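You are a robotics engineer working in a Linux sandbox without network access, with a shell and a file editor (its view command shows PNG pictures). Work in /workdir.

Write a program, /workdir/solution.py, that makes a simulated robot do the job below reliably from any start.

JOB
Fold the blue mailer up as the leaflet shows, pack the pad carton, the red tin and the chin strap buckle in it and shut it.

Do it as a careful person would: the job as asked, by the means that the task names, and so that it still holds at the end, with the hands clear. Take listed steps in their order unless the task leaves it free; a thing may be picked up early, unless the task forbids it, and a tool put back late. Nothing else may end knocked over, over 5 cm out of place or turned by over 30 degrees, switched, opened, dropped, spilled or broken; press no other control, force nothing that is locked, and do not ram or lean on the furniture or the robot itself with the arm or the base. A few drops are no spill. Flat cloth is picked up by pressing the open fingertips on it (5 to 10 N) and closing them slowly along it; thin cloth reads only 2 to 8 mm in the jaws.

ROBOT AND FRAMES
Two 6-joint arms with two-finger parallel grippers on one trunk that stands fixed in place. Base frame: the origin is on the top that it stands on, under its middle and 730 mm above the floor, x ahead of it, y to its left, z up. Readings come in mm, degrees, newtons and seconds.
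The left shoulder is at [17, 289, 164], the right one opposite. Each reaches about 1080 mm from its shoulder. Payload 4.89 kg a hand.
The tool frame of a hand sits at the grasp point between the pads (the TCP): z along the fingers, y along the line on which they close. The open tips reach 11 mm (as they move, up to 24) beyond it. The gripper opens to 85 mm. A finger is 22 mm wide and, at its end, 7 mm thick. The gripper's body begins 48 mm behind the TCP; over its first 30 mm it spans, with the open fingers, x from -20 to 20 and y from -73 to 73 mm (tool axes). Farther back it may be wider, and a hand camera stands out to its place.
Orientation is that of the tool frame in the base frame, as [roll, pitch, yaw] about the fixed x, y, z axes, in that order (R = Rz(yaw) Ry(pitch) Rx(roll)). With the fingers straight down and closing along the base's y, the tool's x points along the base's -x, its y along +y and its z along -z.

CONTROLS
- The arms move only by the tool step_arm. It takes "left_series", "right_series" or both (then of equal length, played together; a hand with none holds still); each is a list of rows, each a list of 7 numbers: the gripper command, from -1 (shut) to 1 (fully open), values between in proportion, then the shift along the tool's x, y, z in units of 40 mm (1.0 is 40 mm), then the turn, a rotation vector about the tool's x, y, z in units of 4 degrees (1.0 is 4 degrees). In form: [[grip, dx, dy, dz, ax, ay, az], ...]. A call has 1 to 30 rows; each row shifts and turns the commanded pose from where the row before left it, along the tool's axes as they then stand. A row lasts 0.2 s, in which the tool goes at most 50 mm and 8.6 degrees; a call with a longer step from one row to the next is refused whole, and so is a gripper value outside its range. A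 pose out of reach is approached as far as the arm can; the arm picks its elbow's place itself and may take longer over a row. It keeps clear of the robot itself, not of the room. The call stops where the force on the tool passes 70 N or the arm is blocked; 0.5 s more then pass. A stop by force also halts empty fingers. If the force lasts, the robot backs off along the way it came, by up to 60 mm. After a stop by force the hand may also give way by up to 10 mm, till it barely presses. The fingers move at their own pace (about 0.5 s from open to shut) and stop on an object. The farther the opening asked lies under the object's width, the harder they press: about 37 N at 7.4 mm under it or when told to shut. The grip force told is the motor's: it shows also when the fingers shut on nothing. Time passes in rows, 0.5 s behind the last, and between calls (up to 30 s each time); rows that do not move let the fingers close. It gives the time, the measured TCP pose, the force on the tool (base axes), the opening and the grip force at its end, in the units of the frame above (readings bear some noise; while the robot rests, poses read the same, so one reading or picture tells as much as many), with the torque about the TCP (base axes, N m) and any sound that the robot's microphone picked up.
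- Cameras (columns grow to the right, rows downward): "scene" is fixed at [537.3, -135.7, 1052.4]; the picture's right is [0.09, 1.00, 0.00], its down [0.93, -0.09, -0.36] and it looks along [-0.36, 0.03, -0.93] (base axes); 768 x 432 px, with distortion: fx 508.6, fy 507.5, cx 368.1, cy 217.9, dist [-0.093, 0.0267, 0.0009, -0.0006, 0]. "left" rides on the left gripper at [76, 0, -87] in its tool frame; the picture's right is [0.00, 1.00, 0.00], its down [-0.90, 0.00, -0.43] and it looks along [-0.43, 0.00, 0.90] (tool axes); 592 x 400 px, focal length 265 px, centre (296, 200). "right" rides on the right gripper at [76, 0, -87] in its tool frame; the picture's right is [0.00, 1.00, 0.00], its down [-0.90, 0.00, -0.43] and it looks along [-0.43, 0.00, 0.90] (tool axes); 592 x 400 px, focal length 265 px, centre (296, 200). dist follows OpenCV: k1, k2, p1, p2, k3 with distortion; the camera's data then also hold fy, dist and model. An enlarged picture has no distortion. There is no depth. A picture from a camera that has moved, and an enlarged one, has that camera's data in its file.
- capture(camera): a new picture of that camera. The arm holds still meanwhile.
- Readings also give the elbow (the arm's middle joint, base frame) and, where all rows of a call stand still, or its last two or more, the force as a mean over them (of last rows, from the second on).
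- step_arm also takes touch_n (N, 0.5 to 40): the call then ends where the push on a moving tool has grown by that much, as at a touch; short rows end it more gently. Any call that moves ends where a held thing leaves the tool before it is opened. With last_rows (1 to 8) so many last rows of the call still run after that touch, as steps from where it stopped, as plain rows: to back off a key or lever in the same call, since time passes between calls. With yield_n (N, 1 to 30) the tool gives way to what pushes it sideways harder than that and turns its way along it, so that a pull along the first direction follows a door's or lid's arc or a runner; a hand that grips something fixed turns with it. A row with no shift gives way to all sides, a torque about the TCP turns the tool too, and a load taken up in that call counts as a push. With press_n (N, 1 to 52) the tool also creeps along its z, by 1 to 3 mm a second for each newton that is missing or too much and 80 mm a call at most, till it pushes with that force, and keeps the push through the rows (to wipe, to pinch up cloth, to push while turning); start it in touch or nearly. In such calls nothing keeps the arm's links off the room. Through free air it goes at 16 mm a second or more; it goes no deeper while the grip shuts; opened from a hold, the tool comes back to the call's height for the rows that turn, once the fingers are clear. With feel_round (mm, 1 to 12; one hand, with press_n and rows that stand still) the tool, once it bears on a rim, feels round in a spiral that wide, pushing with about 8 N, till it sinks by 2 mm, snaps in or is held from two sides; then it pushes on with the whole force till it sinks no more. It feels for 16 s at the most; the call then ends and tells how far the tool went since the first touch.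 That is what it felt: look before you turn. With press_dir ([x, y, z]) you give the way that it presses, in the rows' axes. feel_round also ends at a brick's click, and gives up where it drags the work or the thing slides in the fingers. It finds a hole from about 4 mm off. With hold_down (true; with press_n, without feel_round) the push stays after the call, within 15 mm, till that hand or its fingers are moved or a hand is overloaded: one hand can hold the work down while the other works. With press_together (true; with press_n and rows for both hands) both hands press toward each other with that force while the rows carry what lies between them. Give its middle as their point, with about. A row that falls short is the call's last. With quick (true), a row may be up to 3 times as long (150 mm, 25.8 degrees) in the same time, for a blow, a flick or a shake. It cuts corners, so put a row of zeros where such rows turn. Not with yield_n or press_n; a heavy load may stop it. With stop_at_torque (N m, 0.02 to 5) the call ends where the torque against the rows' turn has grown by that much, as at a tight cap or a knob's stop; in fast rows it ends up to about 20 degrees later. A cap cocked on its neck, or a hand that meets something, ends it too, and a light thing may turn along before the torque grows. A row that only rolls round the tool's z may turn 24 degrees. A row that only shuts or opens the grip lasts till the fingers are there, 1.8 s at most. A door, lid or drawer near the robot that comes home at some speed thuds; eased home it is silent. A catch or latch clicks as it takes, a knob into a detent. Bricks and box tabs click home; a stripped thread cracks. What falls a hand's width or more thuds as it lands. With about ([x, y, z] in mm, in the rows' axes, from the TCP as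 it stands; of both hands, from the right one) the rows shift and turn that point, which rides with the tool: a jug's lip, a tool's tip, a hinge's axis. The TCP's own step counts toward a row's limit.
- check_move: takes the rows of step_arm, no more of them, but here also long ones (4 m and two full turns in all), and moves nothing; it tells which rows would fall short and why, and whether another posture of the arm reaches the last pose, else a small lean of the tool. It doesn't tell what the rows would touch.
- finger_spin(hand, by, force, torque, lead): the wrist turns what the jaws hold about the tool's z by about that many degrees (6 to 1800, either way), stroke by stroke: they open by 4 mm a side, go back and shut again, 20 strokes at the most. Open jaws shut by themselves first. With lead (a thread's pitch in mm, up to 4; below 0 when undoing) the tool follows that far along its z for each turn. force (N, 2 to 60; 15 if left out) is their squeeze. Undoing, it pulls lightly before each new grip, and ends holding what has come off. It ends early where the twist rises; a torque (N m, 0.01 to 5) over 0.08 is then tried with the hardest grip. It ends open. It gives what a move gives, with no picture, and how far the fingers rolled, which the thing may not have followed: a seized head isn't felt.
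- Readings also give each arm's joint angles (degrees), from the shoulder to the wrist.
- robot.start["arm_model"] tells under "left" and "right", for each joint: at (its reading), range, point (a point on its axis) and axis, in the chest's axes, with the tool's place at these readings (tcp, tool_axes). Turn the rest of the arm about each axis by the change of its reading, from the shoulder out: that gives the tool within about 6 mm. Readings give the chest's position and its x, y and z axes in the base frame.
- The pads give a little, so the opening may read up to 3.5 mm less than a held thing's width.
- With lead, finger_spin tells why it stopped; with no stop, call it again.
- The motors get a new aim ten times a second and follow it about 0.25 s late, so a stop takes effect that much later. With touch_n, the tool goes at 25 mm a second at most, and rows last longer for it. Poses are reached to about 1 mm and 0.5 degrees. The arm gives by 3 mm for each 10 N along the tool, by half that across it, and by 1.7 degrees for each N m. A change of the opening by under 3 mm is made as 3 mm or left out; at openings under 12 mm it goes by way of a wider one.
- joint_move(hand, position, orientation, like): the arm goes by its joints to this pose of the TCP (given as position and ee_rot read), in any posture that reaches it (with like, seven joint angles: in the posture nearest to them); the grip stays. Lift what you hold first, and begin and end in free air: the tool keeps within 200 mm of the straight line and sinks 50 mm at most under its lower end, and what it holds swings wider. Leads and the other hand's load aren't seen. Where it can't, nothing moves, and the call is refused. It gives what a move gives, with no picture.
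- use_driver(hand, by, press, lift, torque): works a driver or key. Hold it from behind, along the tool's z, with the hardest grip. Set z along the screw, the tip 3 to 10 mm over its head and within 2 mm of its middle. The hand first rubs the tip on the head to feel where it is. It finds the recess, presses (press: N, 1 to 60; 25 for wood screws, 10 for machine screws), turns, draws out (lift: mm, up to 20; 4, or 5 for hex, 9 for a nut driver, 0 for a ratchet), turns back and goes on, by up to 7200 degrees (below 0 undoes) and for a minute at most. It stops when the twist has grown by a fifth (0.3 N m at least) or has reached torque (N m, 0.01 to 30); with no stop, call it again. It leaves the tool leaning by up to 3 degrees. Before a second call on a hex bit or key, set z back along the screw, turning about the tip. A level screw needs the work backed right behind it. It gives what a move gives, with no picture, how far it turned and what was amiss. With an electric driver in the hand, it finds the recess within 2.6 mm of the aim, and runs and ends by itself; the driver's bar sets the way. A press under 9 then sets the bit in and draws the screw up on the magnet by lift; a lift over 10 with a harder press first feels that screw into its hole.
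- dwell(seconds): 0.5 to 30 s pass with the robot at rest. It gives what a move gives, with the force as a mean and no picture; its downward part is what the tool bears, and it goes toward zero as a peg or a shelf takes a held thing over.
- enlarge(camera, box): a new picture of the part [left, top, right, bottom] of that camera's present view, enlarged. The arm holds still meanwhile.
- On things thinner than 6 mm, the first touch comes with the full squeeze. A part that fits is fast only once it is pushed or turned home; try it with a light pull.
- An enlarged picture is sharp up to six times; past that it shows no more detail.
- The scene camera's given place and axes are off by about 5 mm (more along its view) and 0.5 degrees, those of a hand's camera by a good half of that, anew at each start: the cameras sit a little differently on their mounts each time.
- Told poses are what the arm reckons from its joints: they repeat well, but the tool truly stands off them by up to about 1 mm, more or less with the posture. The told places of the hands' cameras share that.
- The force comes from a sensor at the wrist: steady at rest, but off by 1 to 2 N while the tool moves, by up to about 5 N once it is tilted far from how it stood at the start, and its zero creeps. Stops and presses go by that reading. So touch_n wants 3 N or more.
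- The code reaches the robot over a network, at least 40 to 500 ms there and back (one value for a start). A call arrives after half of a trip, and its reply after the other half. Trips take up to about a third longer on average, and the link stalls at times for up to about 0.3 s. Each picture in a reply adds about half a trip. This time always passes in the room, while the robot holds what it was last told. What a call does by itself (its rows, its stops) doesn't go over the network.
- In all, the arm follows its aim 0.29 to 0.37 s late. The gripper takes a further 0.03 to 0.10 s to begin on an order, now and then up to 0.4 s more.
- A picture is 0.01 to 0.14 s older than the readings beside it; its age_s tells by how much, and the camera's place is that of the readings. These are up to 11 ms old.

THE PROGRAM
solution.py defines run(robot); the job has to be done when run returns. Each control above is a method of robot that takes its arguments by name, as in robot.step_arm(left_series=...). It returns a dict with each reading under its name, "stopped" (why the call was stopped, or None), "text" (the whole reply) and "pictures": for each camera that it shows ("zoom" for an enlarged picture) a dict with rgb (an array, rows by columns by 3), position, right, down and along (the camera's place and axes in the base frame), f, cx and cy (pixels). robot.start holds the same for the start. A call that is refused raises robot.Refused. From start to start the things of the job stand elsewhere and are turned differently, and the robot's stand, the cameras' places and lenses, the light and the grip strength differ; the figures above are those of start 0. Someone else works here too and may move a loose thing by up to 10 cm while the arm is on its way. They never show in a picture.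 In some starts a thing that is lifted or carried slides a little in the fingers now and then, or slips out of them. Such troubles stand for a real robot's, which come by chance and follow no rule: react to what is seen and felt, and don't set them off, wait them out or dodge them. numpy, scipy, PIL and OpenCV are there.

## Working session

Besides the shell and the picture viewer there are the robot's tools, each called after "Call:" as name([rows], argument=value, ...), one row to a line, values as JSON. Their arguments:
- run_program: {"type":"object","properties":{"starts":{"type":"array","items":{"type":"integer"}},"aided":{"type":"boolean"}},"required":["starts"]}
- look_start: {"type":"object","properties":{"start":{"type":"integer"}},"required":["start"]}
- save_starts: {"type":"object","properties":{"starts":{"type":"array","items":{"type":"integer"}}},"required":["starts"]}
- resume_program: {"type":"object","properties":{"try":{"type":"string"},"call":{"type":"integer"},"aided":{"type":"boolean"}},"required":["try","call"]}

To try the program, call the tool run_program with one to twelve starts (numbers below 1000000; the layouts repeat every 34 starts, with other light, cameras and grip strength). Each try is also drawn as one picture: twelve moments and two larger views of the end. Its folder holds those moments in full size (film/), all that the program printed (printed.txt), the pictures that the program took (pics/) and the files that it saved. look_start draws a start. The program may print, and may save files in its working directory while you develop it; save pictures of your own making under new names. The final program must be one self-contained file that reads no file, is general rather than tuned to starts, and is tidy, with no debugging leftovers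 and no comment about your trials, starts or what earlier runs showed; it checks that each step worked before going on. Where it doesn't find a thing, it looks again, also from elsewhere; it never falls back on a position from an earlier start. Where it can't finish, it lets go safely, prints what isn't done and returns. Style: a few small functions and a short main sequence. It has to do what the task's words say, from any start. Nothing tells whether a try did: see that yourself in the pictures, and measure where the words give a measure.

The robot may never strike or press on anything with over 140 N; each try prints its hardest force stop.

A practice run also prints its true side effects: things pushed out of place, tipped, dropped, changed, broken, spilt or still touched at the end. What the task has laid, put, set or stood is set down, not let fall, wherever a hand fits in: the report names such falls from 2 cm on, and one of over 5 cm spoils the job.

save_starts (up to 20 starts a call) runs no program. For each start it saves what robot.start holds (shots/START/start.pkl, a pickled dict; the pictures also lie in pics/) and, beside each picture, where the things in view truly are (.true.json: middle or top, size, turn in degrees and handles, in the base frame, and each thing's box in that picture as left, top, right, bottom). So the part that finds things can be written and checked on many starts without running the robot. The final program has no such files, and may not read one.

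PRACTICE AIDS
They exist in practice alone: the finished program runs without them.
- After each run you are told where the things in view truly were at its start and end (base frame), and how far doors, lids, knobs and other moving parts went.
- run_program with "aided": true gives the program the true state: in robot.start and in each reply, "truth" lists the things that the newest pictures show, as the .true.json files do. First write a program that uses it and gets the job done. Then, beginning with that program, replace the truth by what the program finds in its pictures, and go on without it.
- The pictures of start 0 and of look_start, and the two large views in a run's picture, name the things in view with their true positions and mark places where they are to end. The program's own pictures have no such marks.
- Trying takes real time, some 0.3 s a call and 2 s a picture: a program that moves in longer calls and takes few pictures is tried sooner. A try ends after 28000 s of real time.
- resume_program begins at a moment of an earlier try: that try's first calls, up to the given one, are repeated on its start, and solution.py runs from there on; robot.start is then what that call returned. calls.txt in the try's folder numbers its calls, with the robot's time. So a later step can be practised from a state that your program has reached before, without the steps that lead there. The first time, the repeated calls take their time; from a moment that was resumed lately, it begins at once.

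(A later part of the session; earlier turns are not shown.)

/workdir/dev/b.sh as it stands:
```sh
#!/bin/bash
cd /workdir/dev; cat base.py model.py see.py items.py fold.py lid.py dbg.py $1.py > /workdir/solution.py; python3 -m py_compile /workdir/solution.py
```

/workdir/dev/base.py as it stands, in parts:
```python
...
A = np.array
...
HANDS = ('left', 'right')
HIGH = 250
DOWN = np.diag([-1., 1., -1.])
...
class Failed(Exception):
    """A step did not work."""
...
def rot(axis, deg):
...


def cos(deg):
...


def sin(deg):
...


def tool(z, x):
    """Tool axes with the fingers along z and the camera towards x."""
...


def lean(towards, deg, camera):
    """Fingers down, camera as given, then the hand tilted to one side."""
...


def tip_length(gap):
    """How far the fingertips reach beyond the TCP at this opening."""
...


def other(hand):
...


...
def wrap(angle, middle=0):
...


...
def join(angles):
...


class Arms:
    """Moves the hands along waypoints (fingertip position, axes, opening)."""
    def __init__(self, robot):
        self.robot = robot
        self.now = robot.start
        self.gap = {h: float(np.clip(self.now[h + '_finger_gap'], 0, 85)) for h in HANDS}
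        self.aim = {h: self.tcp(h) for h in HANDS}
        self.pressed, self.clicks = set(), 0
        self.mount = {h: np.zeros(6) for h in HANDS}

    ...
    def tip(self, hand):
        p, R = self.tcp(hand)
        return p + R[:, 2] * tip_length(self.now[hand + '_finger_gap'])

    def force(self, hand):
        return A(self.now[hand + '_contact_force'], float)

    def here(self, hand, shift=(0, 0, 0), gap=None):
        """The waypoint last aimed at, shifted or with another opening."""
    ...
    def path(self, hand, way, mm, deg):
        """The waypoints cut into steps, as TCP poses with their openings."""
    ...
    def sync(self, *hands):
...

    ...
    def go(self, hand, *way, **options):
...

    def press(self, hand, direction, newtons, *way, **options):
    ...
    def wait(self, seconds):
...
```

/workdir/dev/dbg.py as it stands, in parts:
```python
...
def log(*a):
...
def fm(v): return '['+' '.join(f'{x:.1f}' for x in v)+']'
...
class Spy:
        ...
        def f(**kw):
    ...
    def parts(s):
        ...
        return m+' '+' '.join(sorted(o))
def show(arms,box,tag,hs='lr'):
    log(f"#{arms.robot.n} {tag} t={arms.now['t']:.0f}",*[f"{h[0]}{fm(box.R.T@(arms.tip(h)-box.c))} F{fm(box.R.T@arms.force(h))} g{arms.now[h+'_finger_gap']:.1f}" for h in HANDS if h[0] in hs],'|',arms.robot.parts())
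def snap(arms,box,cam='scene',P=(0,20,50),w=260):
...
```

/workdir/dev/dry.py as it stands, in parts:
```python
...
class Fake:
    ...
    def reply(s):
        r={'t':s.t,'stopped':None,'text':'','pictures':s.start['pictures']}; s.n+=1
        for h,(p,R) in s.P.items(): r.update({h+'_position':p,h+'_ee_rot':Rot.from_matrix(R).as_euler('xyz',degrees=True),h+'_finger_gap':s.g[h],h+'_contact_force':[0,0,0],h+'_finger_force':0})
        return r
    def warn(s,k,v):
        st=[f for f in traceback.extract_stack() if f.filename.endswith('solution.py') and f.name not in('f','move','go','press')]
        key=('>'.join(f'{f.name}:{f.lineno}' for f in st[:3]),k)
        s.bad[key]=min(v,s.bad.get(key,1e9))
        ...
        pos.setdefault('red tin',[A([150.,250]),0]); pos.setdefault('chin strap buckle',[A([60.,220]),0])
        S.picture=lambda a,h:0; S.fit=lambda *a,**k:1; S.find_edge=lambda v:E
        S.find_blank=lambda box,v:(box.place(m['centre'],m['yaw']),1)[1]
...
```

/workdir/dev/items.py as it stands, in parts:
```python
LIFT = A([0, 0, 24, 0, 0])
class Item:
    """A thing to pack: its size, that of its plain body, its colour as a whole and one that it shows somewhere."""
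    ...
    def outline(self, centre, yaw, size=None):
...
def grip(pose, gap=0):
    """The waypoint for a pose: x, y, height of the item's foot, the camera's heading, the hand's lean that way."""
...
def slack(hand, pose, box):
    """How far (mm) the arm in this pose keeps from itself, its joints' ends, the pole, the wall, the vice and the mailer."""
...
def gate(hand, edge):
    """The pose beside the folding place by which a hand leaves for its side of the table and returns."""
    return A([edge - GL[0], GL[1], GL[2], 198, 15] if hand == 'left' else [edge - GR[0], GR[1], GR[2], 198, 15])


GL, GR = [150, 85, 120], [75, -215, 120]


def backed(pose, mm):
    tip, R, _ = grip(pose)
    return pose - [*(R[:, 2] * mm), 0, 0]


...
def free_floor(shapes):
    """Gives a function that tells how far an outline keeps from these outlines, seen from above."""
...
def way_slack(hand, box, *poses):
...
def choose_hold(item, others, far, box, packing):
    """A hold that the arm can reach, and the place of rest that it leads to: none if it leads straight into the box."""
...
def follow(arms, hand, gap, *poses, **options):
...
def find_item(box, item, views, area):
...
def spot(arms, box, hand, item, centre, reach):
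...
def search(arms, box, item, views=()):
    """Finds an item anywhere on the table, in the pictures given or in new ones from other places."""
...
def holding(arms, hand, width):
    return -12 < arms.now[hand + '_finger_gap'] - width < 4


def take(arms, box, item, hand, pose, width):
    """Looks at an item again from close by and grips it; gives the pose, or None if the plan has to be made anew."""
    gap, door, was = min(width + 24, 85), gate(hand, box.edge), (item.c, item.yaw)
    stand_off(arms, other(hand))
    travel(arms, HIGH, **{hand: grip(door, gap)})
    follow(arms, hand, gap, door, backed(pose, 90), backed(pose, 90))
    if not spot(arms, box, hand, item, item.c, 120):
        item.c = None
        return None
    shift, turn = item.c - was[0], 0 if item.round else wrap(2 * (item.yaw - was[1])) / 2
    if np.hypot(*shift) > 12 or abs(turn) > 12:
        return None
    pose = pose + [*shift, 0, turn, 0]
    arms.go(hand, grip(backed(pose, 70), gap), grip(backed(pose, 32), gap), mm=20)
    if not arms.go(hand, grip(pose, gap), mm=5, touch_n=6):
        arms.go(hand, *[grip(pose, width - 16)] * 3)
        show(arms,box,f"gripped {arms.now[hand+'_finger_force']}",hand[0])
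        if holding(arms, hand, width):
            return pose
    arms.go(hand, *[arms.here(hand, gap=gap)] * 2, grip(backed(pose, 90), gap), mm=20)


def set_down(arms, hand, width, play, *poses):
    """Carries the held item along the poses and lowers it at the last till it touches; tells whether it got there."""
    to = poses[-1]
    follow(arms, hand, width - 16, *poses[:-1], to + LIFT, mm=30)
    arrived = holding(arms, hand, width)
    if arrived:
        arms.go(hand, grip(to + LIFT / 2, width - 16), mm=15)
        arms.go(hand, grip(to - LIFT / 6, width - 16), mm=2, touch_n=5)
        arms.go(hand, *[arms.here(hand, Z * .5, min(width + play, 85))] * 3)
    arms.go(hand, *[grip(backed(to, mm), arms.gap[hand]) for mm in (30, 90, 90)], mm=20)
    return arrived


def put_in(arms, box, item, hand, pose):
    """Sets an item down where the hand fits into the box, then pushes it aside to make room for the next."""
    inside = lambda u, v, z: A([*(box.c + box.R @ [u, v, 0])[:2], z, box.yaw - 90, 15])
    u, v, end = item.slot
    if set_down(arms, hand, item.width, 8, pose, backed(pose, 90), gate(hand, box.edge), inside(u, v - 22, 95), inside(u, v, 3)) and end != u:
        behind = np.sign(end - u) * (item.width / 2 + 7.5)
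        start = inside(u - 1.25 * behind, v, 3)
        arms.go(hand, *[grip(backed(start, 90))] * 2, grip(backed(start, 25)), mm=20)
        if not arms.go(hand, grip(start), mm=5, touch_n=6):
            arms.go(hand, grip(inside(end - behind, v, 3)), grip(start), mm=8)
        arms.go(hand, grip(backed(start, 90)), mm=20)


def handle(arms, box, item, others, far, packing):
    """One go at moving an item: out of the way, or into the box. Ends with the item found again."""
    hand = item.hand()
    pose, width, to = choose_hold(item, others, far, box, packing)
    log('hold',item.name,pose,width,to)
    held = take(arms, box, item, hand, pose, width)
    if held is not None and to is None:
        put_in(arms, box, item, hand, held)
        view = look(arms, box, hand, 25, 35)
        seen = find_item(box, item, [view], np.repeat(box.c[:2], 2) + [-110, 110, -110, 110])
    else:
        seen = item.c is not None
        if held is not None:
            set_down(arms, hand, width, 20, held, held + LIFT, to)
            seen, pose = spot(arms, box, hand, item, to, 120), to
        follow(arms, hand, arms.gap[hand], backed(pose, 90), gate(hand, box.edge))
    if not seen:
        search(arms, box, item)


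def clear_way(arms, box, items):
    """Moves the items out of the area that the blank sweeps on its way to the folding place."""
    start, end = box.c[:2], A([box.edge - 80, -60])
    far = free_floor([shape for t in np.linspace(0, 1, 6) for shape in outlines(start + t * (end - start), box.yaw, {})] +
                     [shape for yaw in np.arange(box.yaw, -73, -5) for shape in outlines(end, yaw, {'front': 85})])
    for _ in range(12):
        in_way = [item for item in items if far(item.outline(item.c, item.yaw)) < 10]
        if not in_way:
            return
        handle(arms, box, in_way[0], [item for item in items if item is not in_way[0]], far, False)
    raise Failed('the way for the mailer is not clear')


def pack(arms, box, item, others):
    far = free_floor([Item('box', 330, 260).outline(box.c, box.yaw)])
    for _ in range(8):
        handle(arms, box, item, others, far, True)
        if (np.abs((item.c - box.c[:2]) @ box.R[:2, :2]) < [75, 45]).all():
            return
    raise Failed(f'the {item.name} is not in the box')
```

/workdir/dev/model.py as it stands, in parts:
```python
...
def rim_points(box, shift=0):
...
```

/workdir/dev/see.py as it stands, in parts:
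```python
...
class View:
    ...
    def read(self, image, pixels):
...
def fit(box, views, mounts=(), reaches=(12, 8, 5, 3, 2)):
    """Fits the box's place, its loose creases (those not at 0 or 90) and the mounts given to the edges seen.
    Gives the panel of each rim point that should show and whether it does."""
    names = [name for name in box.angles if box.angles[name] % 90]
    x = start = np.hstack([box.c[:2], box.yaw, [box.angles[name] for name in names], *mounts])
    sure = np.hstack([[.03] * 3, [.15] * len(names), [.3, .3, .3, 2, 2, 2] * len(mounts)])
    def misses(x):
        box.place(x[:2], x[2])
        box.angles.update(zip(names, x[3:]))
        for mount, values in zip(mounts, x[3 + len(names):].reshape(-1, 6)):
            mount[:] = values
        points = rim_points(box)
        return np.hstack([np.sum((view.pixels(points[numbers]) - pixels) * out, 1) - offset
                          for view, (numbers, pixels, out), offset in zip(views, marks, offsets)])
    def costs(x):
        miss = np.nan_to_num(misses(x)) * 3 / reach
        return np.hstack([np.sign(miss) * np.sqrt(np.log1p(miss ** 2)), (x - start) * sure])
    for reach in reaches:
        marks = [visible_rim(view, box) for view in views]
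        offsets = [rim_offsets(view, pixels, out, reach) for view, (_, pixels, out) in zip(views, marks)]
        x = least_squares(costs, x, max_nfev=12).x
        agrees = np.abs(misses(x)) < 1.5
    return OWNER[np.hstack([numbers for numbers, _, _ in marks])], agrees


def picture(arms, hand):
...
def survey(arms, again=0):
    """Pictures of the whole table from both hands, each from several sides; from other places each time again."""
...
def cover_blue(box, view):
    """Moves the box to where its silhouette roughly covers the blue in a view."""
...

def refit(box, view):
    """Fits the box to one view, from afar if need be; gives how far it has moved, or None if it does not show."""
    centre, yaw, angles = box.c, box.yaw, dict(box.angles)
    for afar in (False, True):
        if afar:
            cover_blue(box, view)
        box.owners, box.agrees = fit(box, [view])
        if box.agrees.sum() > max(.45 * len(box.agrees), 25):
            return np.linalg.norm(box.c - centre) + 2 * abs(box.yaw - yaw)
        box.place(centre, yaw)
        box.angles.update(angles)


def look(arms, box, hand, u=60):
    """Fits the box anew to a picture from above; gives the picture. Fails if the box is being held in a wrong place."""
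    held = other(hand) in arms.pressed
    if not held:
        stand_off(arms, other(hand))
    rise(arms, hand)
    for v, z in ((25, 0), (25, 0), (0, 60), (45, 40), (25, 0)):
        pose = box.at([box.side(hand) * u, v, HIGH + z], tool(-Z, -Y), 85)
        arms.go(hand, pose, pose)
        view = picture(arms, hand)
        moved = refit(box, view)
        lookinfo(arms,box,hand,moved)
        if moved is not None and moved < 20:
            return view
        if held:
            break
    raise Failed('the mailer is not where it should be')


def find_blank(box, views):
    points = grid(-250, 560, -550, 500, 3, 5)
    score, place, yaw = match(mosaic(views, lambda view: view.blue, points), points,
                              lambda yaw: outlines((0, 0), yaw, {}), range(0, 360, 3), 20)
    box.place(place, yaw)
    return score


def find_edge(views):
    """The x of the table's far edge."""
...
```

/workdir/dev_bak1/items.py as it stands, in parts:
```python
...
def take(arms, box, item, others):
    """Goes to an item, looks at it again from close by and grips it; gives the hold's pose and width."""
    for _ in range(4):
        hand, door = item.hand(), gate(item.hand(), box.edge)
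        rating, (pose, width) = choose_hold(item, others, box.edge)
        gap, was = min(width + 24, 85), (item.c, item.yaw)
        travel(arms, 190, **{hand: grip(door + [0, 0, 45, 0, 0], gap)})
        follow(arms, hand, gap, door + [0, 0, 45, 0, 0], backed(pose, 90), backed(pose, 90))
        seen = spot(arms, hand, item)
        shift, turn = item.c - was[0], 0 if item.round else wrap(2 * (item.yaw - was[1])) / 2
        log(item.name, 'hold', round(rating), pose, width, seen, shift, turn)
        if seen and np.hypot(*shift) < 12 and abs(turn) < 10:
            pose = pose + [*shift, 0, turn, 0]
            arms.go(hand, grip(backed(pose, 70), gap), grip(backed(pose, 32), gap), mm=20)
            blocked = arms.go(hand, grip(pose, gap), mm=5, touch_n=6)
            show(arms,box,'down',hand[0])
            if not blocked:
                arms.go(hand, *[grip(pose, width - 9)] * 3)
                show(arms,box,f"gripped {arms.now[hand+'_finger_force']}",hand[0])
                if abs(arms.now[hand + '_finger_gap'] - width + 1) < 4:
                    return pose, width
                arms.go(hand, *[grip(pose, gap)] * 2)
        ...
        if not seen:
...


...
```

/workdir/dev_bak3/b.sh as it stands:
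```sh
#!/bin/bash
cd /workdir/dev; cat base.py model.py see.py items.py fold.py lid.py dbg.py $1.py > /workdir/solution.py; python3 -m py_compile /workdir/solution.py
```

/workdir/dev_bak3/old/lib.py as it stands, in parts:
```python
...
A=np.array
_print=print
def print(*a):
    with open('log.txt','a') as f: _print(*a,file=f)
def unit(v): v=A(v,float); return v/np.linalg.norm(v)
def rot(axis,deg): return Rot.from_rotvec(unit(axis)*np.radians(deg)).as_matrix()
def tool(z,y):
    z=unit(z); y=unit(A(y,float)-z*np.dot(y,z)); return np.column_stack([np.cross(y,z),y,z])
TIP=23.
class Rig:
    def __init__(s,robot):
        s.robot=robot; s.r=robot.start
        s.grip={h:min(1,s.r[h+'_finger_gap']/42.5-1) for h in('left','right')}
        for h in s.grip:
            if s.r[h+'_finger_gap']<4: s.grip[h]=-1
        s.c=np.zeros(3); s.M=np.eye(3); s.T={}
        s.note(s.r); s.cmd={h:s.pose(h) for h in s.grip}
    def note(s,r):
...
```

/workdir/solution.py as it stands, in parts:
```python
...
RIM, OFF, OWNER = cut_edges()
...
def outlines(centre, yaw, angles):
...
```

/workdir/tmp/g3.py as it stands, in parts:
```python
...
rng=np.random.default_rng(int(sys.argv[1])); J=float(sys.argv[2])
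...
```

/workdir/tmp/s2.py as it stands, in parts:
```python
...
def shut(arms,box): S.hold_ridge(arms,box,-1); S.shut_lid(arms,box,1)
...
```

```bash
cd /workdir; python3 - <<'E'
import re
p='dev/base.py'; s=open(p).read()
s=s.replace("self.pressed, self.clicks = set(), 0","self.pressed, self.gripping, self.laden, self.clicks = set(), set(), set(), 0")
s=s.replace('''    def force(self, hand):
        return A(self.now[hand + '_contact_force'], float)

''','''    def opening(self, hand):
        return self.now[hand + '_finger_gap']

''')
s=s.replace("tip_length(self.now[hand + '_finger_gap'])","tip_length(self.opening(hand))")
s=s.replace("self.gap = {h: float(np.clip(self.now[h + '_finger_gap'], 0, 85)) for h in HANDS}","self.gap = {h: min(self.opening(h), 85) for h in HANDS}")
open(p,'w').write(s)

p='dev/see.py'; s=open(p).read()
s=s.replace("arms.now[hand + '_finger_gap']","arms.opening(hand)")
s=s.replace('''    Gives the panel of each rim point that should show and whether it does."""''','''    Gives the numbers of the rim points that should show and whether they do."""''')
s=s.replace("return OWNER[np.hstack([numbers for numbers, _, _ in marks])], agrees","return np.hstack([numbers for numbers, _, _ in marks]), agrees")
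a=s.index('def refit'); b=s.index('def find_blank')
s=s[:a]+'''def refit(box, view):
    """Fits the box to one view, from afar if need be; gives how far it has moved, or None if it does not show."""
    centre, yaw, angles = box.c, box.yaw, box.angles
    for afar in (False, True):
        if afar:
            cover_blue(box, view)
        box.angles = dict(angles)
        box.numbers, box.agrees = fit(box, [view])
        box.seen, box.angles = box.angles, angles
        if box.agrees.sum() > max(.45 * len(box.agrees), 25):
            return np.linalg.norm(box.c - centre) + 2 * abs(box.yaw - yaw)
        box.place(centre, yaw)


def view_box(arms, box, hand, v=25, up=0):
    """A picture of the box from above. The other hand stands off unless it is holding the box."""
    if other(hand) not in arms.pressed:
        stand_off(arms, other(hand))
    rise(arms, hand)
    pose = box.at([box.side(hand) * 60, v, HIGH + up], tool(-Z, -Y), 85)
    arms.go(hand, pose, pose)
    return picture(arms, hand)


def look(arms, box, hand):
    """Fits the box anew and gives the picture. Fails if the box is being held in a wrong place."""
    for v, up in ((25, 0), (25, 0), (0, 60), (45, 40), (25, 0)):
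        view = view_box(arms, box, hand, v, up)
        moved = refit(box, view)
        lookinfo(arms,box,hand,moved)
        if moved is not None and moved < 20:
            return view
        if moved is not None and other(hand) in arms.pressed:
            break
    raise Failed('the mailer is not where it should be')


def folded(arms, box, hand, angles):
    """Whether pictures show the creases at about these angles; if so, the box takes them over."""
    stand_off(arms, other(hand))
    before, points = box.angles, rim_points(box)
    box.angles = {**before, **angles}
    changed = np.linalg.norm(rim_points(box) - points, axis=1) > 5 if 0 else None
    box.angles = before
    for v, up in ((25, 0), (50, 30)):
        view = view_box(arms, box, hand, v, up)
        box.angles = {**before, **angles}
        moved = refit(box, view)
        lookinfo(arms,box,hand,moved,angles,before)
        if moved is not None:
            return True
        box.angles = before
    look(arms, box, hand)
    return False


'''+s[b:]
s=s.replace('''    before, points = box.angles, rim_points(box)
    box.angles = {**before, **angles}
    changed = np.linalg.norm(rim_points(box) - points, axis=1) > 5 if 0 else None
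    box.angles = before
''','''    before = box.angles
''')
open(p,'w').write(s)
E
cat > dev/fold.py <<'E'


class Box:
    """The mailer's frame: x along the front wall, y towards the lid."""

    def __init__(self):
        self.angles = {}
        self.place((0, 0), 0)

    def place(self, centre, yaw):
        self.c, self.yaw, self.R = A([centre[0], centre[1], 0.]), yaw, rot(Z, yaw)

    def at(self, tip, R, gap=0):
        return self.c + self.R @ A(tip, float), self.R @ R, gap

    def hand(self, side):
        return HANDS[int(side * self.R[1, 0] < 0)]

    def side(self, hand):
        return 1 if hand == self.hand(1) else -1


def wall(end, angle):
    """Foot, direction upwards and inner normal of the front (-1) or back (1) wall."""
    return A([0, end * 56.5, 1.5]), end * Y * cos(angle) + Z * sin(angle), Z * cos(angle) - end * Y * sin(angle)


def against(point, push, R):
    """The place of shut fingertips that push on a point of a panel."""
    return point - push * (np.abs(push @ R[:, :2]) @ [11, 7.5]), R


def above(point, height):
    return A([point[0][0], point[0][1], height]), *point[1:]


def drawn_back(point, mm):
    return point[0] - point[1][:, 2] * mm, *point[1:]


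def leave(arms, hand, *shifts):
    """Takes a pressing hand off its work, into free air."""
    arms.go(hand, *[arms.here(hand, shift) for shift in shifts], mm=20)
    arms.sync(hand)
    arms.pressed.discard(hand)


def let_go(arms, hand, gap=25):
    arms.sync(hand)
    for holders in (arms.pressed, arms.gripping, arms.laden):
        holders.discard(hand)
    arms.go(hand, *[arms.here(hand, gap=gap)] * 3, drawn_back(arms.here(hand, gap=gap), 60), mm=20)


def release(arms, hand):
    if hand in arms.gripping:
        let_go(arms, hand)
    if hand in arms.pressed:
        leave(arms, hand, 30 * Z)


def rise(arms, hand):
    release(arms, hand)
    if arms.here(hand)[0][2] < HIGH - 5:
        arms.go(hand, above(arms.here(hand), HIGH))


def stand_off(arms, hand):
    place = A([460, 300, HIGH] if hand == 'left' else [430, -320, HIGH])
    if np.linalg.norm(arms.here(hand)[0] - place) > 5:
        rise(arms, hand)
        arms.go(hand, (place, DOWN, 0))


def recover(arms):
    """After a mishap: sets down what a hand carries, lets go and draws both hands back."""
    for hand in HANDS:
        for _ in range(3):
            try:
                arms.sync(hand)
                if hand in arms.laden and arms.opening(hand) > 25:
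                    arms.go(hand, above(arms.here(hand), 3), mm=5, touch_n=5)
                if arms.here(hand)[0][2] < HIGH - 5:
                    let_go(arms, hand, min(arms.opening(hand) + 15, 85))
                rise(arms, hand)
                break
            except Failed as error:
                print(f'Drawing the {hand} hand back: {error}')


def travel(arms, hand, goal, height):
    """Up, across and down to 15 mm short of the goal, the rest slowly."""
    release(arms, hand)
    here = arms.here(hand)
    arms.go(hand, above(here, max(height, here[0][2])), above(goal, max(height, goal[0][2])), above(goal, goal[0][2] + 15))
    arms.sync(hand)
    arms.go(hand, goal, mm=6)


def hold(arms, hand, point, newtons, height=100):
    """Keeps the box down with shut fingertips on a point."""
    travel(arms, hand, point, max(height, arms.here(hand)[0][2]))
    arms.press(hand, -Z, newtons, *[arms.here(hand)] * 5, hold_down=True)


def front_grip(side, slant):
    """The place and axes of a grip on the front wall, slanting to one side."""
    foot, up, _ = wall(-1, 86)
    return foot + side * 28 * X + (34 if slant else 30) * up, tool(-up - side * X * slant, side * X)


def take_front(arms, box, side, slant=.45):
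    hand, point = box.hand(side), box.at(*front_grip(side, slant), 38)
    travel(arms, hand, drawn_back(point, 50), max(100, arms.here(hand)[0][2]))
    arms.go(hand, point, mm=20)
    arms.gripping.add(hand)
    arms.go(hand, *[box.at(*front_grip(side, slant))] * 3)
    show(arms,box,'gripped',hand[0])
    if not 1.2 < arms.opening(hand) < 6:
        raise Failed('the front wall is not in the fingers')


def turn_box(arms, box, hand, ahead, yaw, slant=.45):
    """Takes the box by its front wall, slides it to the folding place and turns it there."""
    side, way = box.side(hand), []
    take_front(arms, box, side, slant)
    for angle in np.linspace(box.yaw, yaw, 2 + int(abs(yaw - box.yaw) / 15)):
        box.place((box.edge - ahead, -60), angle)
        way.append(box.at(*front_grip(side, slant)))
    arms.go(hand, *way, mm=22, deg=5.5)


def settle(arms, box):
    """Brings the box to the folding place unless it stands there."""
    for _ in range(4):
        if np.linalg.norm(box.c[:2] - [box.edge - 80, -60]) < 15 and abs(box.yaw + 72) < 6:
            return
        stand_off(arms, 'left')
        turn_box(arms, box, 'right', 80, -72, 0)
        look(arms, box, 'right')
    raise Failed('the mailer is not at the folding place')


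def pry(arms, box, hand, u):
    """Lifts the flat front wall by a fingertip pushed against its cut edge."""
    travel(arms, hand, box.at([u, -138, 3.5], tool(-Z, Y)), 100)
    arms.go(hand, arms.here(hand, -7 * Z), mm=.7, touch_n=4)
    arms.go(hand, arms.here(hand, .4 * Z), arms.here(hand, box.R @ [0, 4, .4]), mm=4)
    arms.press(hand, box.R @ Y, 14, *[arms.here(hand)] * 7)
    up = lambda angle: box.R @ wall(-1, angle)[1]
    for a in range(0, 75, 15):
        arms.press(hand, -up(a + 5), 14, *[arms.here(hand, 62.5 * (up(b) - up(a))) for b in range(a + 3, a + 16, 3)])
    show(arms,box,'pry',hand[0])
    leave(arms, hand, box.R @ [0, -20, 8], box.R @ [0, -55, -5])


def sweep(box, hinge, flat, up, reach, R):
    """The fingertips' waypoint on a panel's outer face, by its angle and a distance from it."""
    def at(angle, off=0):
        out, push = flat * cos(angle) + up * sin(angle), up * cos(angle) - flat * sin(angle)
        return box.at(*against(hinge + reach * out - (1.5 + off) * push, push, R(angle)))
    return at


def overfold(arms, hand, at, first, top, last):
    """Folds a panel well past its place, so that it springs back to it."""
    arms.go(hand, *[at(a) for a in np.linspace(first, top, int((top - first) / 8))], mm=15)
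    arms.wait(5)
    arms.go(hand, *[at(a) for a in np.linspace(top, last, int((top - last) / 10))], mm=15)


def raise_front(arms, box, side):
    hand = box.hand(side)
    stand_off(arms, hand)
    hold(arms, other(hand), box.at([-side * 35, 15, 8], lean(.4 * Y - side * X, 18, -side * X)), 48)
    look(arms, box, hand)
    pry(arms, box, hand, side * 27)
    hold(arms, other(hand), box.at([-side * 65, 38, 8], lean(.3 * Y - side * X, 15, -side * X)), 35, 30)
    R = tool(-wall(-1, 55)[1], Y)
    arms.go(hand, box.at([side * 40, -135, 20], R))
    overfold(arms, hand, sweep(box, A([side * 40, -56.5, 1.5]), -Y, Z, 48, lambda angle: R), 40, 155, 65)
    arms.go(hand, box.at([side * 40, -115, 60], R))


def raise_back(arms, box, side):
    """Reaches under the lid where it overhangs the table and swings the back wall up."""
    settle(arms, box)
    hand = box.hand(side)
    def at(angle, u, off=0):
        foot, up, inward = wall(1, angle)
        R = tool(-wall(1, min(angle - 47, 50))[1] - .55 * X, X)
        return box.at(*against(foot + u * X + np.interp(angle, [0, 50], [62, 45]) * up - (1.5 + off) * inward, inward, R))
    arms.go(hand, box.at([220, 120, 130], tool(-Z, X)))
    hold(arms, other(hand), box.at([-50, -22, 8], lean(-X, 15, -X)), 35)
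    arms.go(hand, box.at([260, 170, -20], tool(-wall(1, -10)[1] - .55 * X, X)), at(0, 200, 45), at(0, 40, 45), at(0, 40, 15))
    arms.go(hand, *[at(a, 40 - a / 2.5) for a in range(0, 91, 15)], mm=10)
    arms.wait(2)
    arms.go(hand, *[at(a, 5) for a in (70, 50, 30)], at(30, -40), mm=12)
    hold(arms, other(hand), box.at([-190, 0, 8], lean(1.5 * Y - X, 20, -X)), 45)
    overfold(arms, hand, lambda a: at(a, -40), 45, 160, 65)
    arms.go(hand, at(65, -40, 40), at(90, 220, 70))


def fold_ears(arms, box, side):
    settle(arms, box)
    hand = box.hand(side)
    stand_off(arms, hand)
    hold(arms, other(hand), box.at([-side * 45, -8, 8], lean(-side * X, 15, -side * X)), 46)
    look(arms, box, hand)
    for end in (-1, 1):
        foot, up, inward = wall(end, 85)
        def R(angle):
            out = side * X if end < 0 else rot(-side * Z, np.clip(angle, 0, 90)) @ X * side
            return tool(-Z - side * X * .18 - out * (0 if end < 0 else np.interp(angle, [15, 80], [.45, .2])), out)
        at = sweep(box, foot + side * 90 * X + 36 * up, side * X, inward, 38, R)
        travel(arms, hand, drawn_back(at(-15, 12), 60), 100)
        arms.go(hand, at(-15, 12))
        overfold(arms, hand, at, -15, 152, 70)
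        arms.go(hand, drawn_back(at(70), 60))


def tilt_side(arms, box, side):
    """Takes the front wall and tips the box over, so that the table creases an outer side wall. Keeps hold of it."""
    hand, hinge, (point, R) = box.hand(-side), A([side * 93.3, 0, 1.5]), front_grip(-side, .45)
    def at(angle):
        turn = rot(Y, side * angle)
        return box.at(hinge + turn @ (point - hinge) + [-side * angle, 0, min(angle / 3, 3)], turn @ R)
    take_front(arms, box, -side)
    arms.go(hand, *[at(a) for a in np.linspace(5, 62, 12)], mm=15, deg=5)
    arms.wait(3)
    arms.go(hand, *[at(a) for a in (55, 45, 35, 25, 15, 9, 5, 2, 0)], mm=15, deg=5)
    arms.press(hand, -Z, 15, *[arms.here(hand)] * 5, hold_down=True)


def nudge_back(arms, box, side):
    """Pushes the back wall upright by a wing, so that the side wall passes its ear."""
    hand = box.hand(side)
    at = sweep(box, A([side * 128, 56.5, 1.5]), Y, Z, 128, lambda angle: tool(-Z, side * X))
    travel(arms, hand, at(90, 69), 230)
    arms.go(hand, at(87), at(87), mm=12)
    arms.go(hand, at(90, 30), above(at(90, 30), 230))


def raise_side(arms, box, side):
    """Stands the side flap up and creases it along the top of the wall."""
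    hand = box.hand(side)
    def at(u, z, tilt=14):
        R = lean(side * X, tilt, -side * X)
        return box.at(A([side * u, 0, z]) - R[:, 0] * 11, R)
    travel(arms, hand, at(228, 35, 8), 130)
    arms.go(hand, *[at(*p) for p in ((203, 45), (182, 77), (155, 98), (123, 111), (96, 112), (97, 82), (78, 79), (62, 75), (55, 69))], mm=12)
    arms.go(hand, at(100, 100, 8), at(180, 100, 0))


def roll_side(arms, box, side):
    """Rolls the inner wall over the ears with one finger while the other backs the outer wall."""
    hand = box.hand(side)
    def at(u, z, tilt=0, gap=45):
        R = lean(side * X, tilt, -Y)
        return box.at(A([side * u, 0, z]) - R[:, 1] * np.sign(R[0, 1]) * side * gap / 2, R, gap)
    arms.go(hand, at(230, 80))
    arms.go(hand, at(192, 72, 12), at(150, 58, 22), at(125, 55, 22), at(97, 55, 22), mm=12)
    arms.go(hand, at(96, 52), at(96, 28), mm=4, deg=3)
    arms.go(hand, *[at(95.5, 28, 0, gap) for gap in (35, 35, 25, 25, 17, 17, 10, 10)])
    arms.go(hand, arms.here(hand, gap=0))
    arms.press(hand, -Z, 42, *[arms.here(hand)] * 8); show(arms,box,'rolled',hand[0])
    let_go(arms, hand)


def press_ridge(arms, box, side, v, newtons):
    hand, at = box.hand(side), lambda z: box.at([side * 89, v, z], tool(-Z, -Y))
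    arms.go(hand, at(90), at(90))
    arms.go(hand, at(72), mm=6)
    arms.press(hand, -Z, newtons, *[arms.here(hand)] * 10); show(arms,box,'ridge',hand[0])
    leave(arms, hand, 30 * Z)


def fold_side(arms, box, side):
    """Rolls a side wall in and presses on it till both of its tabs have clicked."""
    settle(arms, box)
    hand, clicks = box.hand(side), arms.clicks
    stand_off(arms, hand)
    tilt_side(arms, box, side)
    box.angles = {**box.angles, ('outer', side): 29}
    look(arms, box, hand)
    if side < 0:
        nudge_back(arms, box, side)
        look(arms, box, hand)
    raise_side(arms, box, side)
    roll_side(arms, box, side)
    for v, newtons in ((0, 18), (-22, 28), (15, 28)):
        press_ridge(arms, box, side, v, newtons)
        if arms.clicks >= clicks + 2:
            break
E
cat > dev/lid.py <<'E'


def lid_point(lid, tuck=0, reach=0, off=0):
    """A point of the tuck, by the lid's angle from upright, the tuck's own and the way along and off it."""
    way = lambda angle: Z * cos(angle) - Y * sin(angle)
    return A([0, 58.3, 63.8]) + 110.8 * way(lid) + reach * way(lid + tuck) + off * way(lid + tuck - 90)


def present(arms, box, side):
    """One hand turns a side of the box to the other hand and holds the box there."""
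    hand = box.hand(side)
    stand_off(arms, hand)
    turn_box(arms, box, other(hand), 90, -58 if side > 0 else -128)
    arms.press(other(hand), -Z, 8, *[arms.here(other(hand))] * 5, hold_down=True)
    look(arms, box, hand)


def fold_tuck(arms, box, side):
    """Takes the tuck by its end and turns it over."""
    hand = box.hand(side)
    def at(angle, gap=0):
        return box.at(lid_point(-2, angle, 21) + side * 52 * X, rot(X, angle - 2) @ tool(-side * X * cos(18) - Z * sin(18), Z), gap)
    present(arms, box, side)
    travel(arms, hand, drawn_back(at(0, 30), 70), 240)
    arms.go(hand, at(0, 30), mm=20)
    arms.go(hand, at(0), at(0)); show(arms,box,'tuck gripped',hand[0])
    arms.go(hand, *[at(a) for a in range(10, 121, 10)], deg=5); show(arms,box,'tuck top',hand[0])
    arms.wait(3)
    arms.go(hand, *[at(a) for a in range(110, 69, -10)], deg=5)
    arms.go(hand, *[at(70, 25)] * 3, drawn_back(at(70, 25), 110), mm=20)


def fold_wing(arms, box, side):
    """Sweeps a wing round with one finger and squeezes it against the lid, which the other backs."""
    hand, R = box.hand(side), tool(-side * X * cos(30) - Z * sin(30), Z)
    def at(out, ahead, gap=50):
        """The waypoint by the leading finger's pad, measured from the wing's crease."""
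        return box.at(A([side * (82.4 + out), 60.5 - ahead + gap / 2, 120]) - 11 * R[:, 0], R, gap)
    arc = lambda a: at(40 * cos(a) + 1.5 * sin(a), 40 * sin(a) - 7.5 * (a < 90) - 1.5 * cos(a))
    present(arms, box, side)
    travel(arms, hand, at(36, -22), HIGH)
    arms.go(hand, *[arc(a) for a in (0, 15, 30, 45, 60, 70, 85, 95, 110, 125)], at(-42, 33, 38), mm=6); show(arms,box,'wing',hand[0])
    arms.go(hand, *[at(-42, 19, 20.5)] * 3)
    arms.wait(4); show(arms,box,'wing top',hand[0])
    arms.go(hand, at(-42, 33, 38), at(-42, 33, 38), arc(125), arc(110), at(15, 40), above(at(20, 40), 200), mm=12)


def shut_lid(arms, box, side):
    """One finger pushes the lid down while the other leads the tuck in behind the front wall."""
    hand, R = box.hand(side), tool(-Z, side * X)
    def at(lid, tuck, behind, clear=0):
        rear, front = lid_point(lid, 0, -behind, 1.5), lid_point(lid, tuck, 28, 1.5)
        return box.at((rear + front) / 2 + side * 15 * X, tool(np.cross(X, front - rear), side * X), np.linalg.norm(front - rear) + clear)
    top = lambda lid: box.at(lid_point(lid, 0, -20, 1.5) + side * 15 * X - 25 * Y, R, 50)
    stand_off(arms, hand)
    turn_box(arms, box, other(hand), 90, -76)
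    look(arms, box, other(hand))
    hold(arms, other(hand), box.at([-side * 98, -15, 70], lean(-side * X, 18, -side * X)), 35); show(arms,box,'ridge held')
    look(arms, box, hand)
    travel(arms, hand, drawn_back(at(-2, 67, 12, 14), 25), 240)
    arms.go(hand, drawn_back(at(-2, 67, 12, 14), 3), mm=6); show(arms,box,'over',hand[0])
    for p in ((5, 70, 12), (15, 72, 14), (30, 80, 18), (42, 92, 22), (52, 106, 26), (58, 114, 28), (64, 112, 26), (69, 107, 23), (73, 101, 20)):
        arms.go(hand, at(*p), mm=6, deg=4); show(arms,box,f'shut {p}',hand[0])
    arms.go(hand, top(73), top(80), top(87), mm=5, deg=4); show(arms,box,'down',hand[0])
    arms.go(hand, above(top(87), 110))
    arms.go(hand, *[box.at([side * 15, -42, z], R) for z in (110, 110, 76)], mm=10)
    for newtons in (6, 12):
        arms.press(hand, -Z, newtons, *[arms.here(hand)] * 10); show(arms,box,'pressed',hand[0])
    leave(arms, hand, 15 * Z, 70 * Z)
E
cat > dev/main.py <<'E'


def find_things(arms, box, items):
    for again in range(3):
        views = survey(arms, again)
        find_blank(box, views)
        _, agrees = fit(box, views, list(arms.mount.values()))
        log('survey',agrees.mean(),len(agrees),box.c,box.yaw,*arms.mount.values())
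        if agrees.sum() > max(.45 * len(agrees), 100):
            box.place(box.c, wrap(box.yaw, 90))
            box.edge = find_edge(views)
            return [search(arms, box, item, views) for item in items]
        for mount in arms.mount.values():
            mount[:] = 0
    raise Failed('the mailer is nowhere to be seen')


def fold(arms, box, action, side, angles):
    """Makes a fold, again if need be, till pictures show the creases at these angles."""
    for _ in range(3):
        try:
            action(arms, box, side)
        except Failed as error:
            print(f'Interrupted: {error}')
            recover(arms)
        if folded(arms, box, box.hand(side), angles):
            return
    raise Failed('the fold does not show')


def run(robot):
    robot=Spy(robot)
    arms, box = Arms(robot), Box()
    items = [Item('pad carton', 80, 48, (80, 48, 17), 'white', 'orange', (22, 0, 51)),
             Item('red tin', 44, 44, (44, 44, 17), 'red', 'red', (-25, 27, -53)),
             Item('chin strap buckle', 67, 37, (62, 30, 13), 'black', 'orange', (-9, -8, -9))]
    rolled = lambda side: {(part, side): 90 for part in ('outer', 'ridge', 'inner', 'front ear', 'back ear')}
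    steps = [('finding the things', find_things, items),
             ('clearing the way', clear_way, items),
             ('raising the front wall', fold, raise_front, -1, {'front': 83}),
             ('raising the back wall', fold, raise_back, 1, {'back': 83}),
             *[('turning the ears in', fold, fold_ears, side, {('front ear', side): 85, ('back ear', side): 85}) for side in (1, -1)],
             ('rolling a side wall in', fold, fold_side, -1, {**rolled(-1), 'front': 88, 'back': 88}),
             ('rolling a side wall in', fold, fold_side, 1, {**rolled(1), 'front': 90, 'back': 90, 'lid': 1}),
             *[(f'packing the {item.name}', pack, item, items[i + 1:]) for i, item in enumerate(items)],
             ('folding a wing', fold, fold_wing, -1, {('wing', -1): 87}),
             ('folding the tuck', fold, fold_tuck, 1, {'tuck': 67}),
             ('folding a wing', fold, fold_wing, 1, {('wing', 1): 87}),
             ('shutting the lid', fold, shut_lid, 1, {'lid': 89, 'tuck': 90, ('wing', -1): 90, ('wing', 1): 90})]
    for i, (name, step, *arguments) in enumerate(steps):
        try:
            log('==',name)
            step(arms, box, *arguments)
        except (Failed, robot.Refused) as error:
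            recover(arms)
            print(f'Stopped: {error}. Not done:', ', '.join(name for name, *_ in steps[i:]))
            return
    for hand in HANDS:
        stand_off(arms, hand)
    print('The mailer is folded, packed and shut.')
    log('real',time.time()-robot.t0,arms.now['t'])
E
python3 - <<'E'
p='/workdir/dev/dbg.py'; s=open(p).read()
s=s.replace('''def show(arms,box,tag,hs='lr'):''','''_print=print
def print(*a,**k):
    _print(*a,**k)
    if not k: log('PRINT',*a)
def lookinfo(arms,box,hand,moved,angles=None,before=None):
    m=[t for t in arms.robot.last if t['name']=='blue mailer']; e=''
    if m: m=m[0]; e=f"err {fm(box.c[:2]-m['centre'][:2])} {wrap(2*(box.yaw-m['yaw']))/2:.1f}"
    else: e=f'{fm(box.c[:2])} {box.yaw:.1f}'
    if angles:
        after=box.angles; P=rim_points(box); o=[]
        for n in angles:
            box.angles={**after,n:before.get(n,0)}; ch=(np.linalg.norm(rim_points(box)-P,axis=1)>12)[box.numbers]
            if ch.any(): o.append(f"{n if isinstance(n,str) else n[0]}={box.seen[n]:.0f}:{box.agrees[ch].sum()}/{ch.sum()}")
        box.angles=after; e+=' '+' '.join(o)
    log(f"#{arms.robot.n} {'CHECK' if angles else 'LOOK'} {hand[0]} t={arms.now['t']:.0f} mv {moved and round(moved,1)} {box.agrees.mean():.2f}/{len(box.agrees)} {e} |",arms.robot.parts())
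def show(arms,box,tag,hs='lr'):''')
s=s.replace("arms.force(h)","A(arms.now[h+'_contact_force'])")
open(p,'w').write(s)

p='/workdir/dev/items.py'; s=open(p).read()
s=s.replace('''    return A([edge - GL[0], GL[1], GL[2], 198, 15] if hand == 'left' else [edge - GR[0], GR[1], GR[2], 198, 15])


GL, GR = [150, 85, 120], [75, -215, 120]
''','''    return A([edge - 150, 85, 120, 198, 15] if hand == 'left' else [edge - 75, -215, 120, 198, 15])
''')
s=s.replace("arms.now[hand + '_finger_gap'] - width","arms.opening(hand) - width")
s=s.replace("travel(arms, HIGH, **{hand: grip(door, gap)})","travel(arms, hand, grip(door, gap), HIGH)")
s=s.replace('''        if holding(arms, hand, width):
            return pose
''','''        if holding(arms, hand, width):
            arms.laden.add(hand)
            return pose
''')
s=s.replace('''    arms.go(hand, *[grip(backed(to, mm), arms.gap[hand])''','''    arms.laden.discard(hand)
    arms.go(hand, *[grip(backed(to, mm), arms.gap[hand])''')
s=s.replace('''        arms.go(hand, grip(to - LIFT / 6, width - 16), mm=2, touch_n=5)
''','''        arms.go(hand, grip(to - LIFT / 6, width - 16), mm=2, touch_n=5)
        log('   set',arms.tip(hand),arms.opening(hand))
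''')
s=s.replace('''        if not arms.go(hand, grip(start), mm=5, touch_n=6):
            arms.go(hand, grip(inside(end - behind, v, 3)), grip(start), mm=8)
''','''        if not arms.go(hand, grip(start), mm=5, touch_n=6):
            show(arms,box,'push from',hand[0])
            arms.go(hand, grip(inside(end - behind, v, 3)), grip(start), mm=8)
        show(arms,box,'pushed',hand[0])
''')
a=s.index('def handle'); 
s=s[:a]+'''def handle(arms, box, item, others, far, packing):
    """One go at moving an item: out of the way, or into the box. Tells whether it was seen afterwards."""
    hand = item.hand()
    pose, width, to = choose_hold(item, others, far, box, packing)
    log('hold',item.name,pose,width,to)
    held = take(arms, box, item, hand, pose, width)
    if held is not None and to is None:
        put_in(arms, box, item, hand, held)
        return find_item(box, item, [look(arms, box, hand)], np.repeat(box.c[:2], 2) + [-110, 110, -110, 110])
    seen = item.c is not None
    if held is not None:
        set_down(arms, hand, width, 20, held, held + LIFT, to)
        seen, pose = spot(arms, box, hand, item, to, 120), to
    follow(arms, hand, arms.gap[hand], backed(pose, 90), gate(hand, box.edge))
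    return seen


def move_item(arms, box, item, others, far, packing):
    """Handles an item and finds it again, whatever happens."""
    try:
        seen = handle(arms, box, item, others, far, packing)
    except Failed as error:
        print(f'Interrupted: {error}')
        recover(arms)
        seen = False
    if not seen:
        look(arms, box, 'right')
        search(arms, box, item)


def clear_way(arms, box, items):
    """Moves the items out of the area that the blank sweeps on its way to the folding place."""
    start, end = box.c[:2], A([box.edge - 80, -60])
    far = free_floor([shape for t in np.linspace(0, 1, 6) for shape in outlines(start + t * (end - start), box.yaw, {})] +
                     [shape for yaw in np.arange(box.yaw, -73, -5) for shape in outlines(end, yaw, {'front': 85})])
    for _ in range(12):
        in_way = [item for item in items if far(item.outline(item.c, item.yaw)) < 10]
        if not in_way:
            return
        move_item(arms, box, in_way[0], [item for item in items if item is not in_way[0]], far, False)
    raise Failed('the way for the mailer is not clear')


def pack(arms, box, item, others):
    for _ in range(8):
        settle(arms, box)
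        move_item(arms, box, item, others, free_floor([Item('box', 330, 260).outline(box.c, box.yaw)]), True)
        log('   in box at',(item.c - box.c[:2]) @ box.R[:2, :2],wrap(item.yaw-box.yaw))
        if (np.abs((item.c - box.c[:2]) @ box.R[:2, :2]) < [75, 45]).all():
            return
    raise Failed(f'the {item.name} is not in the box')
'''
open(p,'w').write(s)

p='/workdir/dev/dry.py'; s=open(p).read()
s=s.replace("S.fit=lambda *a,**k:1;","S.fit=lambda *a,**k:(0,np.ones(200,bool)); S.refit=lambda *a:0; S.lookinfo=lambda *a:0; S.print=lambda *a:('folded, packed' in a[0]) or print(*a);")
s=s.replace("h+'_finger_gap':s.g[h]","h+'_finger_gap':max(s.g[h],2.7)")
s=s.replace("if f.filename.endswith('solution.py') and f.name not in('f','move','go','press')","if f.filename.endswith('solution.py') and f.name not in('f','move','go','press','fold','move_item')")
open(p,'w').write(s)
E
dev/b.sh main && python3 dev/dry.py 0 1 7 12
```

```text
start 0 t 925 calls 377
   right back 53 run:1271>fold_ears:1001>travel:880
   left vice 17 run:1271>fold_ears:1002
   left self 29 run:1271>fold_ears:1003>overfold:952
   right back 54 run:1271>fold_side:1068>tilt_side:1013
   right back 49 run:1271>folded:446>stand_off:857
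   right back 26 run:1271>pack:781>handle:740
   right back 54 run:1271>fold_wing:1119>present:1092
   right self 25 run:1271>fold_wing:1119>present:1092
   right q3 5 run:1271>fold_wing:1119>present:1092
start 1 t 921 calls 376
   right back 53 run:1271>fold_ears:1001>travel:880
   left vice 17 run:1271>fold_ears:1002
   left self 29 run:1271>fold_ears:1003>overfold:952
   right back 54 run:1271>fold_side:1068>tilt_side:1013
   right back 49 run:1271>folded:446>stand_off:857
   right back 26 run:1271>pack:781>handle:740
   right back 54 run:1271>fold_wing:1119>present:1092
   right self 25 run:1271>fold_wing:1119>present:1092
   right q3 5 run:1271>fold_wing:1119>present:1092
start 7 t 907 calls 366
   right back 53 run:1271>fold_ears:1001>travel:880
   left vice 17 run:1271>fold_ears:1002
   left self 29 run:1271>fold_ears:1003>overfold:952
   right back 54 run:1271>fold_side:1068>tilt_side:1013
   right back 49 run:1271>folded:446>stand_off:857
   right back 27 run:1271>pack:781>handle:740
   right back 54 run:1271>fold_wing:1119>present:1092
   right self 25 run:1271>fold_wing:1119>present:1092
   right q3 5 run:1271>fold_wing:1119>present:1092
start 12 t 925 calls 369
   right back 28 run:1271>clear_way:774>handle:740
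   right back 26 run:1271>raise_front:959>stand_off:856
   left back 57 run:1271>folded:446>stand_off:857
   right back 53 run:1271>fold_ears:1001>travel:880
   left vice 17 run:1271>fold_ears:1002
   left self 29 run:1271>fold_ears:1003>overfold:952
   right back 54 run:1271>fold_side:1068>tilt_side:1013
   right back 49 run:1271>folded:446>stand_off:857
   right back 28 run:1271>pack:781>handle:740
   left back 59 run:1271>pack:781>handle:742
   right back 54 run:1271>fold_wing:1119>present:1092
   right self 25 run:1271>fold_wing:1119>present:1092
   right q3 5 run:1271>fold_wing:1119>present:1092
```

```bash
cd /workdir; cat tmp/g3.py | head -40; cat > tmp/g8.py <<'E'
import sys; sys.path[:0]=['/workdir/dev']
from off import *
for edge in (350,400):
    box=Box(); box.edge=edge; box.place((edge-80,-60),-72); box.angles={'front':90,'back':90,**{(p,s):90 for p in('outer','ridge','inner','front ear','back ear') for s in(-1,1)}}
    P=rim_points(box)[::5]; box.standing=np.vstack([np.insert(P[P[:,2]>20],3,2,axis=1),[0,0,0,0]])
    for h,offs in(('right',[(0,0),(30,-30),(50,-50),(60,-60),(70,-40),(80,-80)]),('left',[(0,0),(20,30),(40,60)])):
        for o in offs:
            g=gate(h,edge); p=g+[*o,0,0,0]
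            print(edge,h,o,[round(slack(h,p+[0,0,z,0,0],box)) for z in(0,60,130)],round(way_slack(h,box,g,p)))
E
python3 tmp/g8.py
```

```text
import sys,time,os; sys.path[:0]=['/workdir/dev','/workdir/tmp']
from g1 import layouts
exec(''.join(open(f'/workdir/dev/{f}.py').read() for f in('base','model','see','items','fold')))
np.set_printoptions(suppress=True,precision=0)
rng=np.random.default_rng(int(sys.argv[1])); J=float(sys.argv[2])
if len(sys.argv)>3: GL[:],GR[:]=eval(sys.argv[3])
E400={2,4,8,10,13,14,16,19,23,25,28,32,33}
FOLDED={'front':90,'back':90,**{(n,s):90 for n in('front ear','back ear','outer','ridge','inner') for s in(-1,1)}}
for n,T in layouts().items():
    edge=400 if n in E400 else 350
    m=T['blue mailer']; c0=A(m['centre'][:2]); c1=A([edge-80,-60])
    b0=Box(c0,m['yaw']); b1=Box(c1+[3,-1]+rng.uniform(-4,4,2),-72+rng.uniform(-2,2)); b1.angles=FOLDED; b0.edge=b1.edge=edge
    far=free_floor([s for t in np.linspace(0,1,6) for s in outlines(c0+t*(c1-c0),m['yaw'],{})]+[s for y in np.arange(m['yaw'],-73,-5) for s in outlines(c1,y,{'front':85})])
    now=free_floor(outlines(c0,m['yaw'],{}))
    far2=free_floor([Item('',330,260).outline(c1,-72)])
    I=[]
    for k,sz in(('pad carton',(80,48)),('red tin',(44,44)),('chin strap buckle',(67,37))):
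        if k in T:
            i=Item(k,*sz)
            for _ in range(99):
                i.c=A(T[k]['centre'][:2])+rng.uniform(-J,J,2); i.yaw=T[k]['yaw']+rng.uniform(-J,J); o=i.outline(i.c,i.yaw)
                if now(o)>5 and o[:,0].max()<edge+15 and all(np.hypot(*(j.c-i.c))>66 for j in I) and np.hypot(*(i.c-SHOULDER[i.hand()][:2]))>127 and i.c[0]>0 and np.hypot(*i.c)>110: break
            I.append(i)
    s=f'{n:2d}'; t0=time.time(); worst=99; cnt=0
    try:
      for k,i in enumerate(I+I):
        packing=k>=len(I); O=I[k-len(I)+1:] if packing else [o for o in I if o is not i]; b=b1 if packing else b0
        for _ in range(3):
            if not packing and far(i.outline(i.c,i.yaw))>=10: break
            pose,w,to=choose_hold(i,O,far2 if packing else far,b,packing); r=access(i.hand(),b,pose); cnt+=1
            if to is None: break
            r=min(r,way_slack(i.hand(),b,pose+LIFT,to+LIFT)); worst=min(worst,r)
            s+=f" | {'WR'[packing]}{i.name[-3:]} r{r:.0f} {pose} w{w} >{to}"
            i.c=to[:2]; i.yaw+=to[3]-pose[3]
        else: worst=-50
    except Failed as e: s+=f' {e} {i.c} {i.yaw:.0f}'; worst=-99
    print(s+f' {time.time()-t0:.1f}s' if worst<5 or time.time()-t0>12 else f'{n}:{cnt}',end='\n' if worst<5 or time.time()-t0>12 else ' ',flush=True)
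350 right (0, 0) [29, 8, 3] 29
350 right (30, -30) [45, 24, 18] 29
350 right (50, -50) [56, 43, 37] 29
350 right (60, -60) [58, 48, 41] 29
350 right (70, -40) [43, 62, 57] 29
350 right (80, -80) [63, 62, 53] 29
350 left (0, 0) [33, 50, 68] 33
350 left (20, 30) [27, 46, 87] 27
350 left (40, 60) [22, 49, 76] 22
400 right (0, 0) [41, 10, -3] 41
400 right (30, -30) [50, 33, 19] 41
400 right (50, -50) [61, 54, 39] 41
400 right (60, -60) [64, 60, 44] 41
400 right (70, -40) [43, 62, 60] 36
400 right (80, -80) [71, 75, 58] 41
400 left (0, 0) [33, 50, 75] 33
400 left (20, 30) [27, 46, 59] 27
400 left (40, 60) [22, 49, 45] 22
```

```bash
cd /workdir; python3 - <<'E'
p='/workdir/dev/items.py'; s=open(p).read()
s=s.replace('''def backed(pose, mm):''','''def porch(hand, edge):
    """Where a hand comes down to the gate's height with its elbow clear of the wall."""
    return gate(hand, edge) + A([60, -60, 0, 0, 0]) * (hand == 'right')


def backed(pose, mm):''')
s=s.replace('''    gap, door, was = min(width + 24, 85), gate(hand, box.edge), (item.c, item.yaw)''','''    gap, was = min(width + 24, 85), (item.c, item.yaw)''')
s=s.replace('''    travel(arms, hand, grip(door, gap), HIGH)
    follow(arms, hand, gap, door, backed(pose, 90), backed(pose, 90))''','''    travel(arms, hand, grip(porch(hand, box.edge), gap), HIGH)
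    follow(arms, hand, gap, porch(hand, box.edge), gate(hand, box.edge), backed(pose, 90), backed(pose, 90))''')
s=s.replace("backed(pose, 90), gate(hand, box.edge))\n    return seen","backed(pose, 90), gate(hand, box.edge), porch(hand, box.edge))\n    return seen")
open(p,'w').write(s)
p='/workdir/tmp/g3.py'; s=open(p).read()
s=s.replace("b0=Box(c0,m['yaw']); b1=Box(c1+[3,-1]+rng.uniform(-4,4,2),-72+rng.uniform(-2,2));","b0=Box(); b0.place(c0,m['yaw']); b1=Box(); b1.place(c1+[3,-1]+rng.uniform(-4,4,2),-72+rng.uniform(-2,2));")
open(p,'w').write(s)
E
dev/b.sh main && python3 dev/dry.py 0 12 | grep -v "fold_"
```

```text
start 0 t 928 calls 377
   right back 49 run:1276>folded:446>stand_off:862
   right back 39 run:1276>pack:786>handle:747
start 12 t 931 calls 372
   right back 54 run:1276>clear_way:779>handle:745
   left back 57 run:1276>folded:446>stand_off:862
   right back 49 run:1276>folded:446>stand_off:862
   right back 47 run:1276>pack:786>handle:747
   left back 59 run:1276>pack:786>handle:747
```

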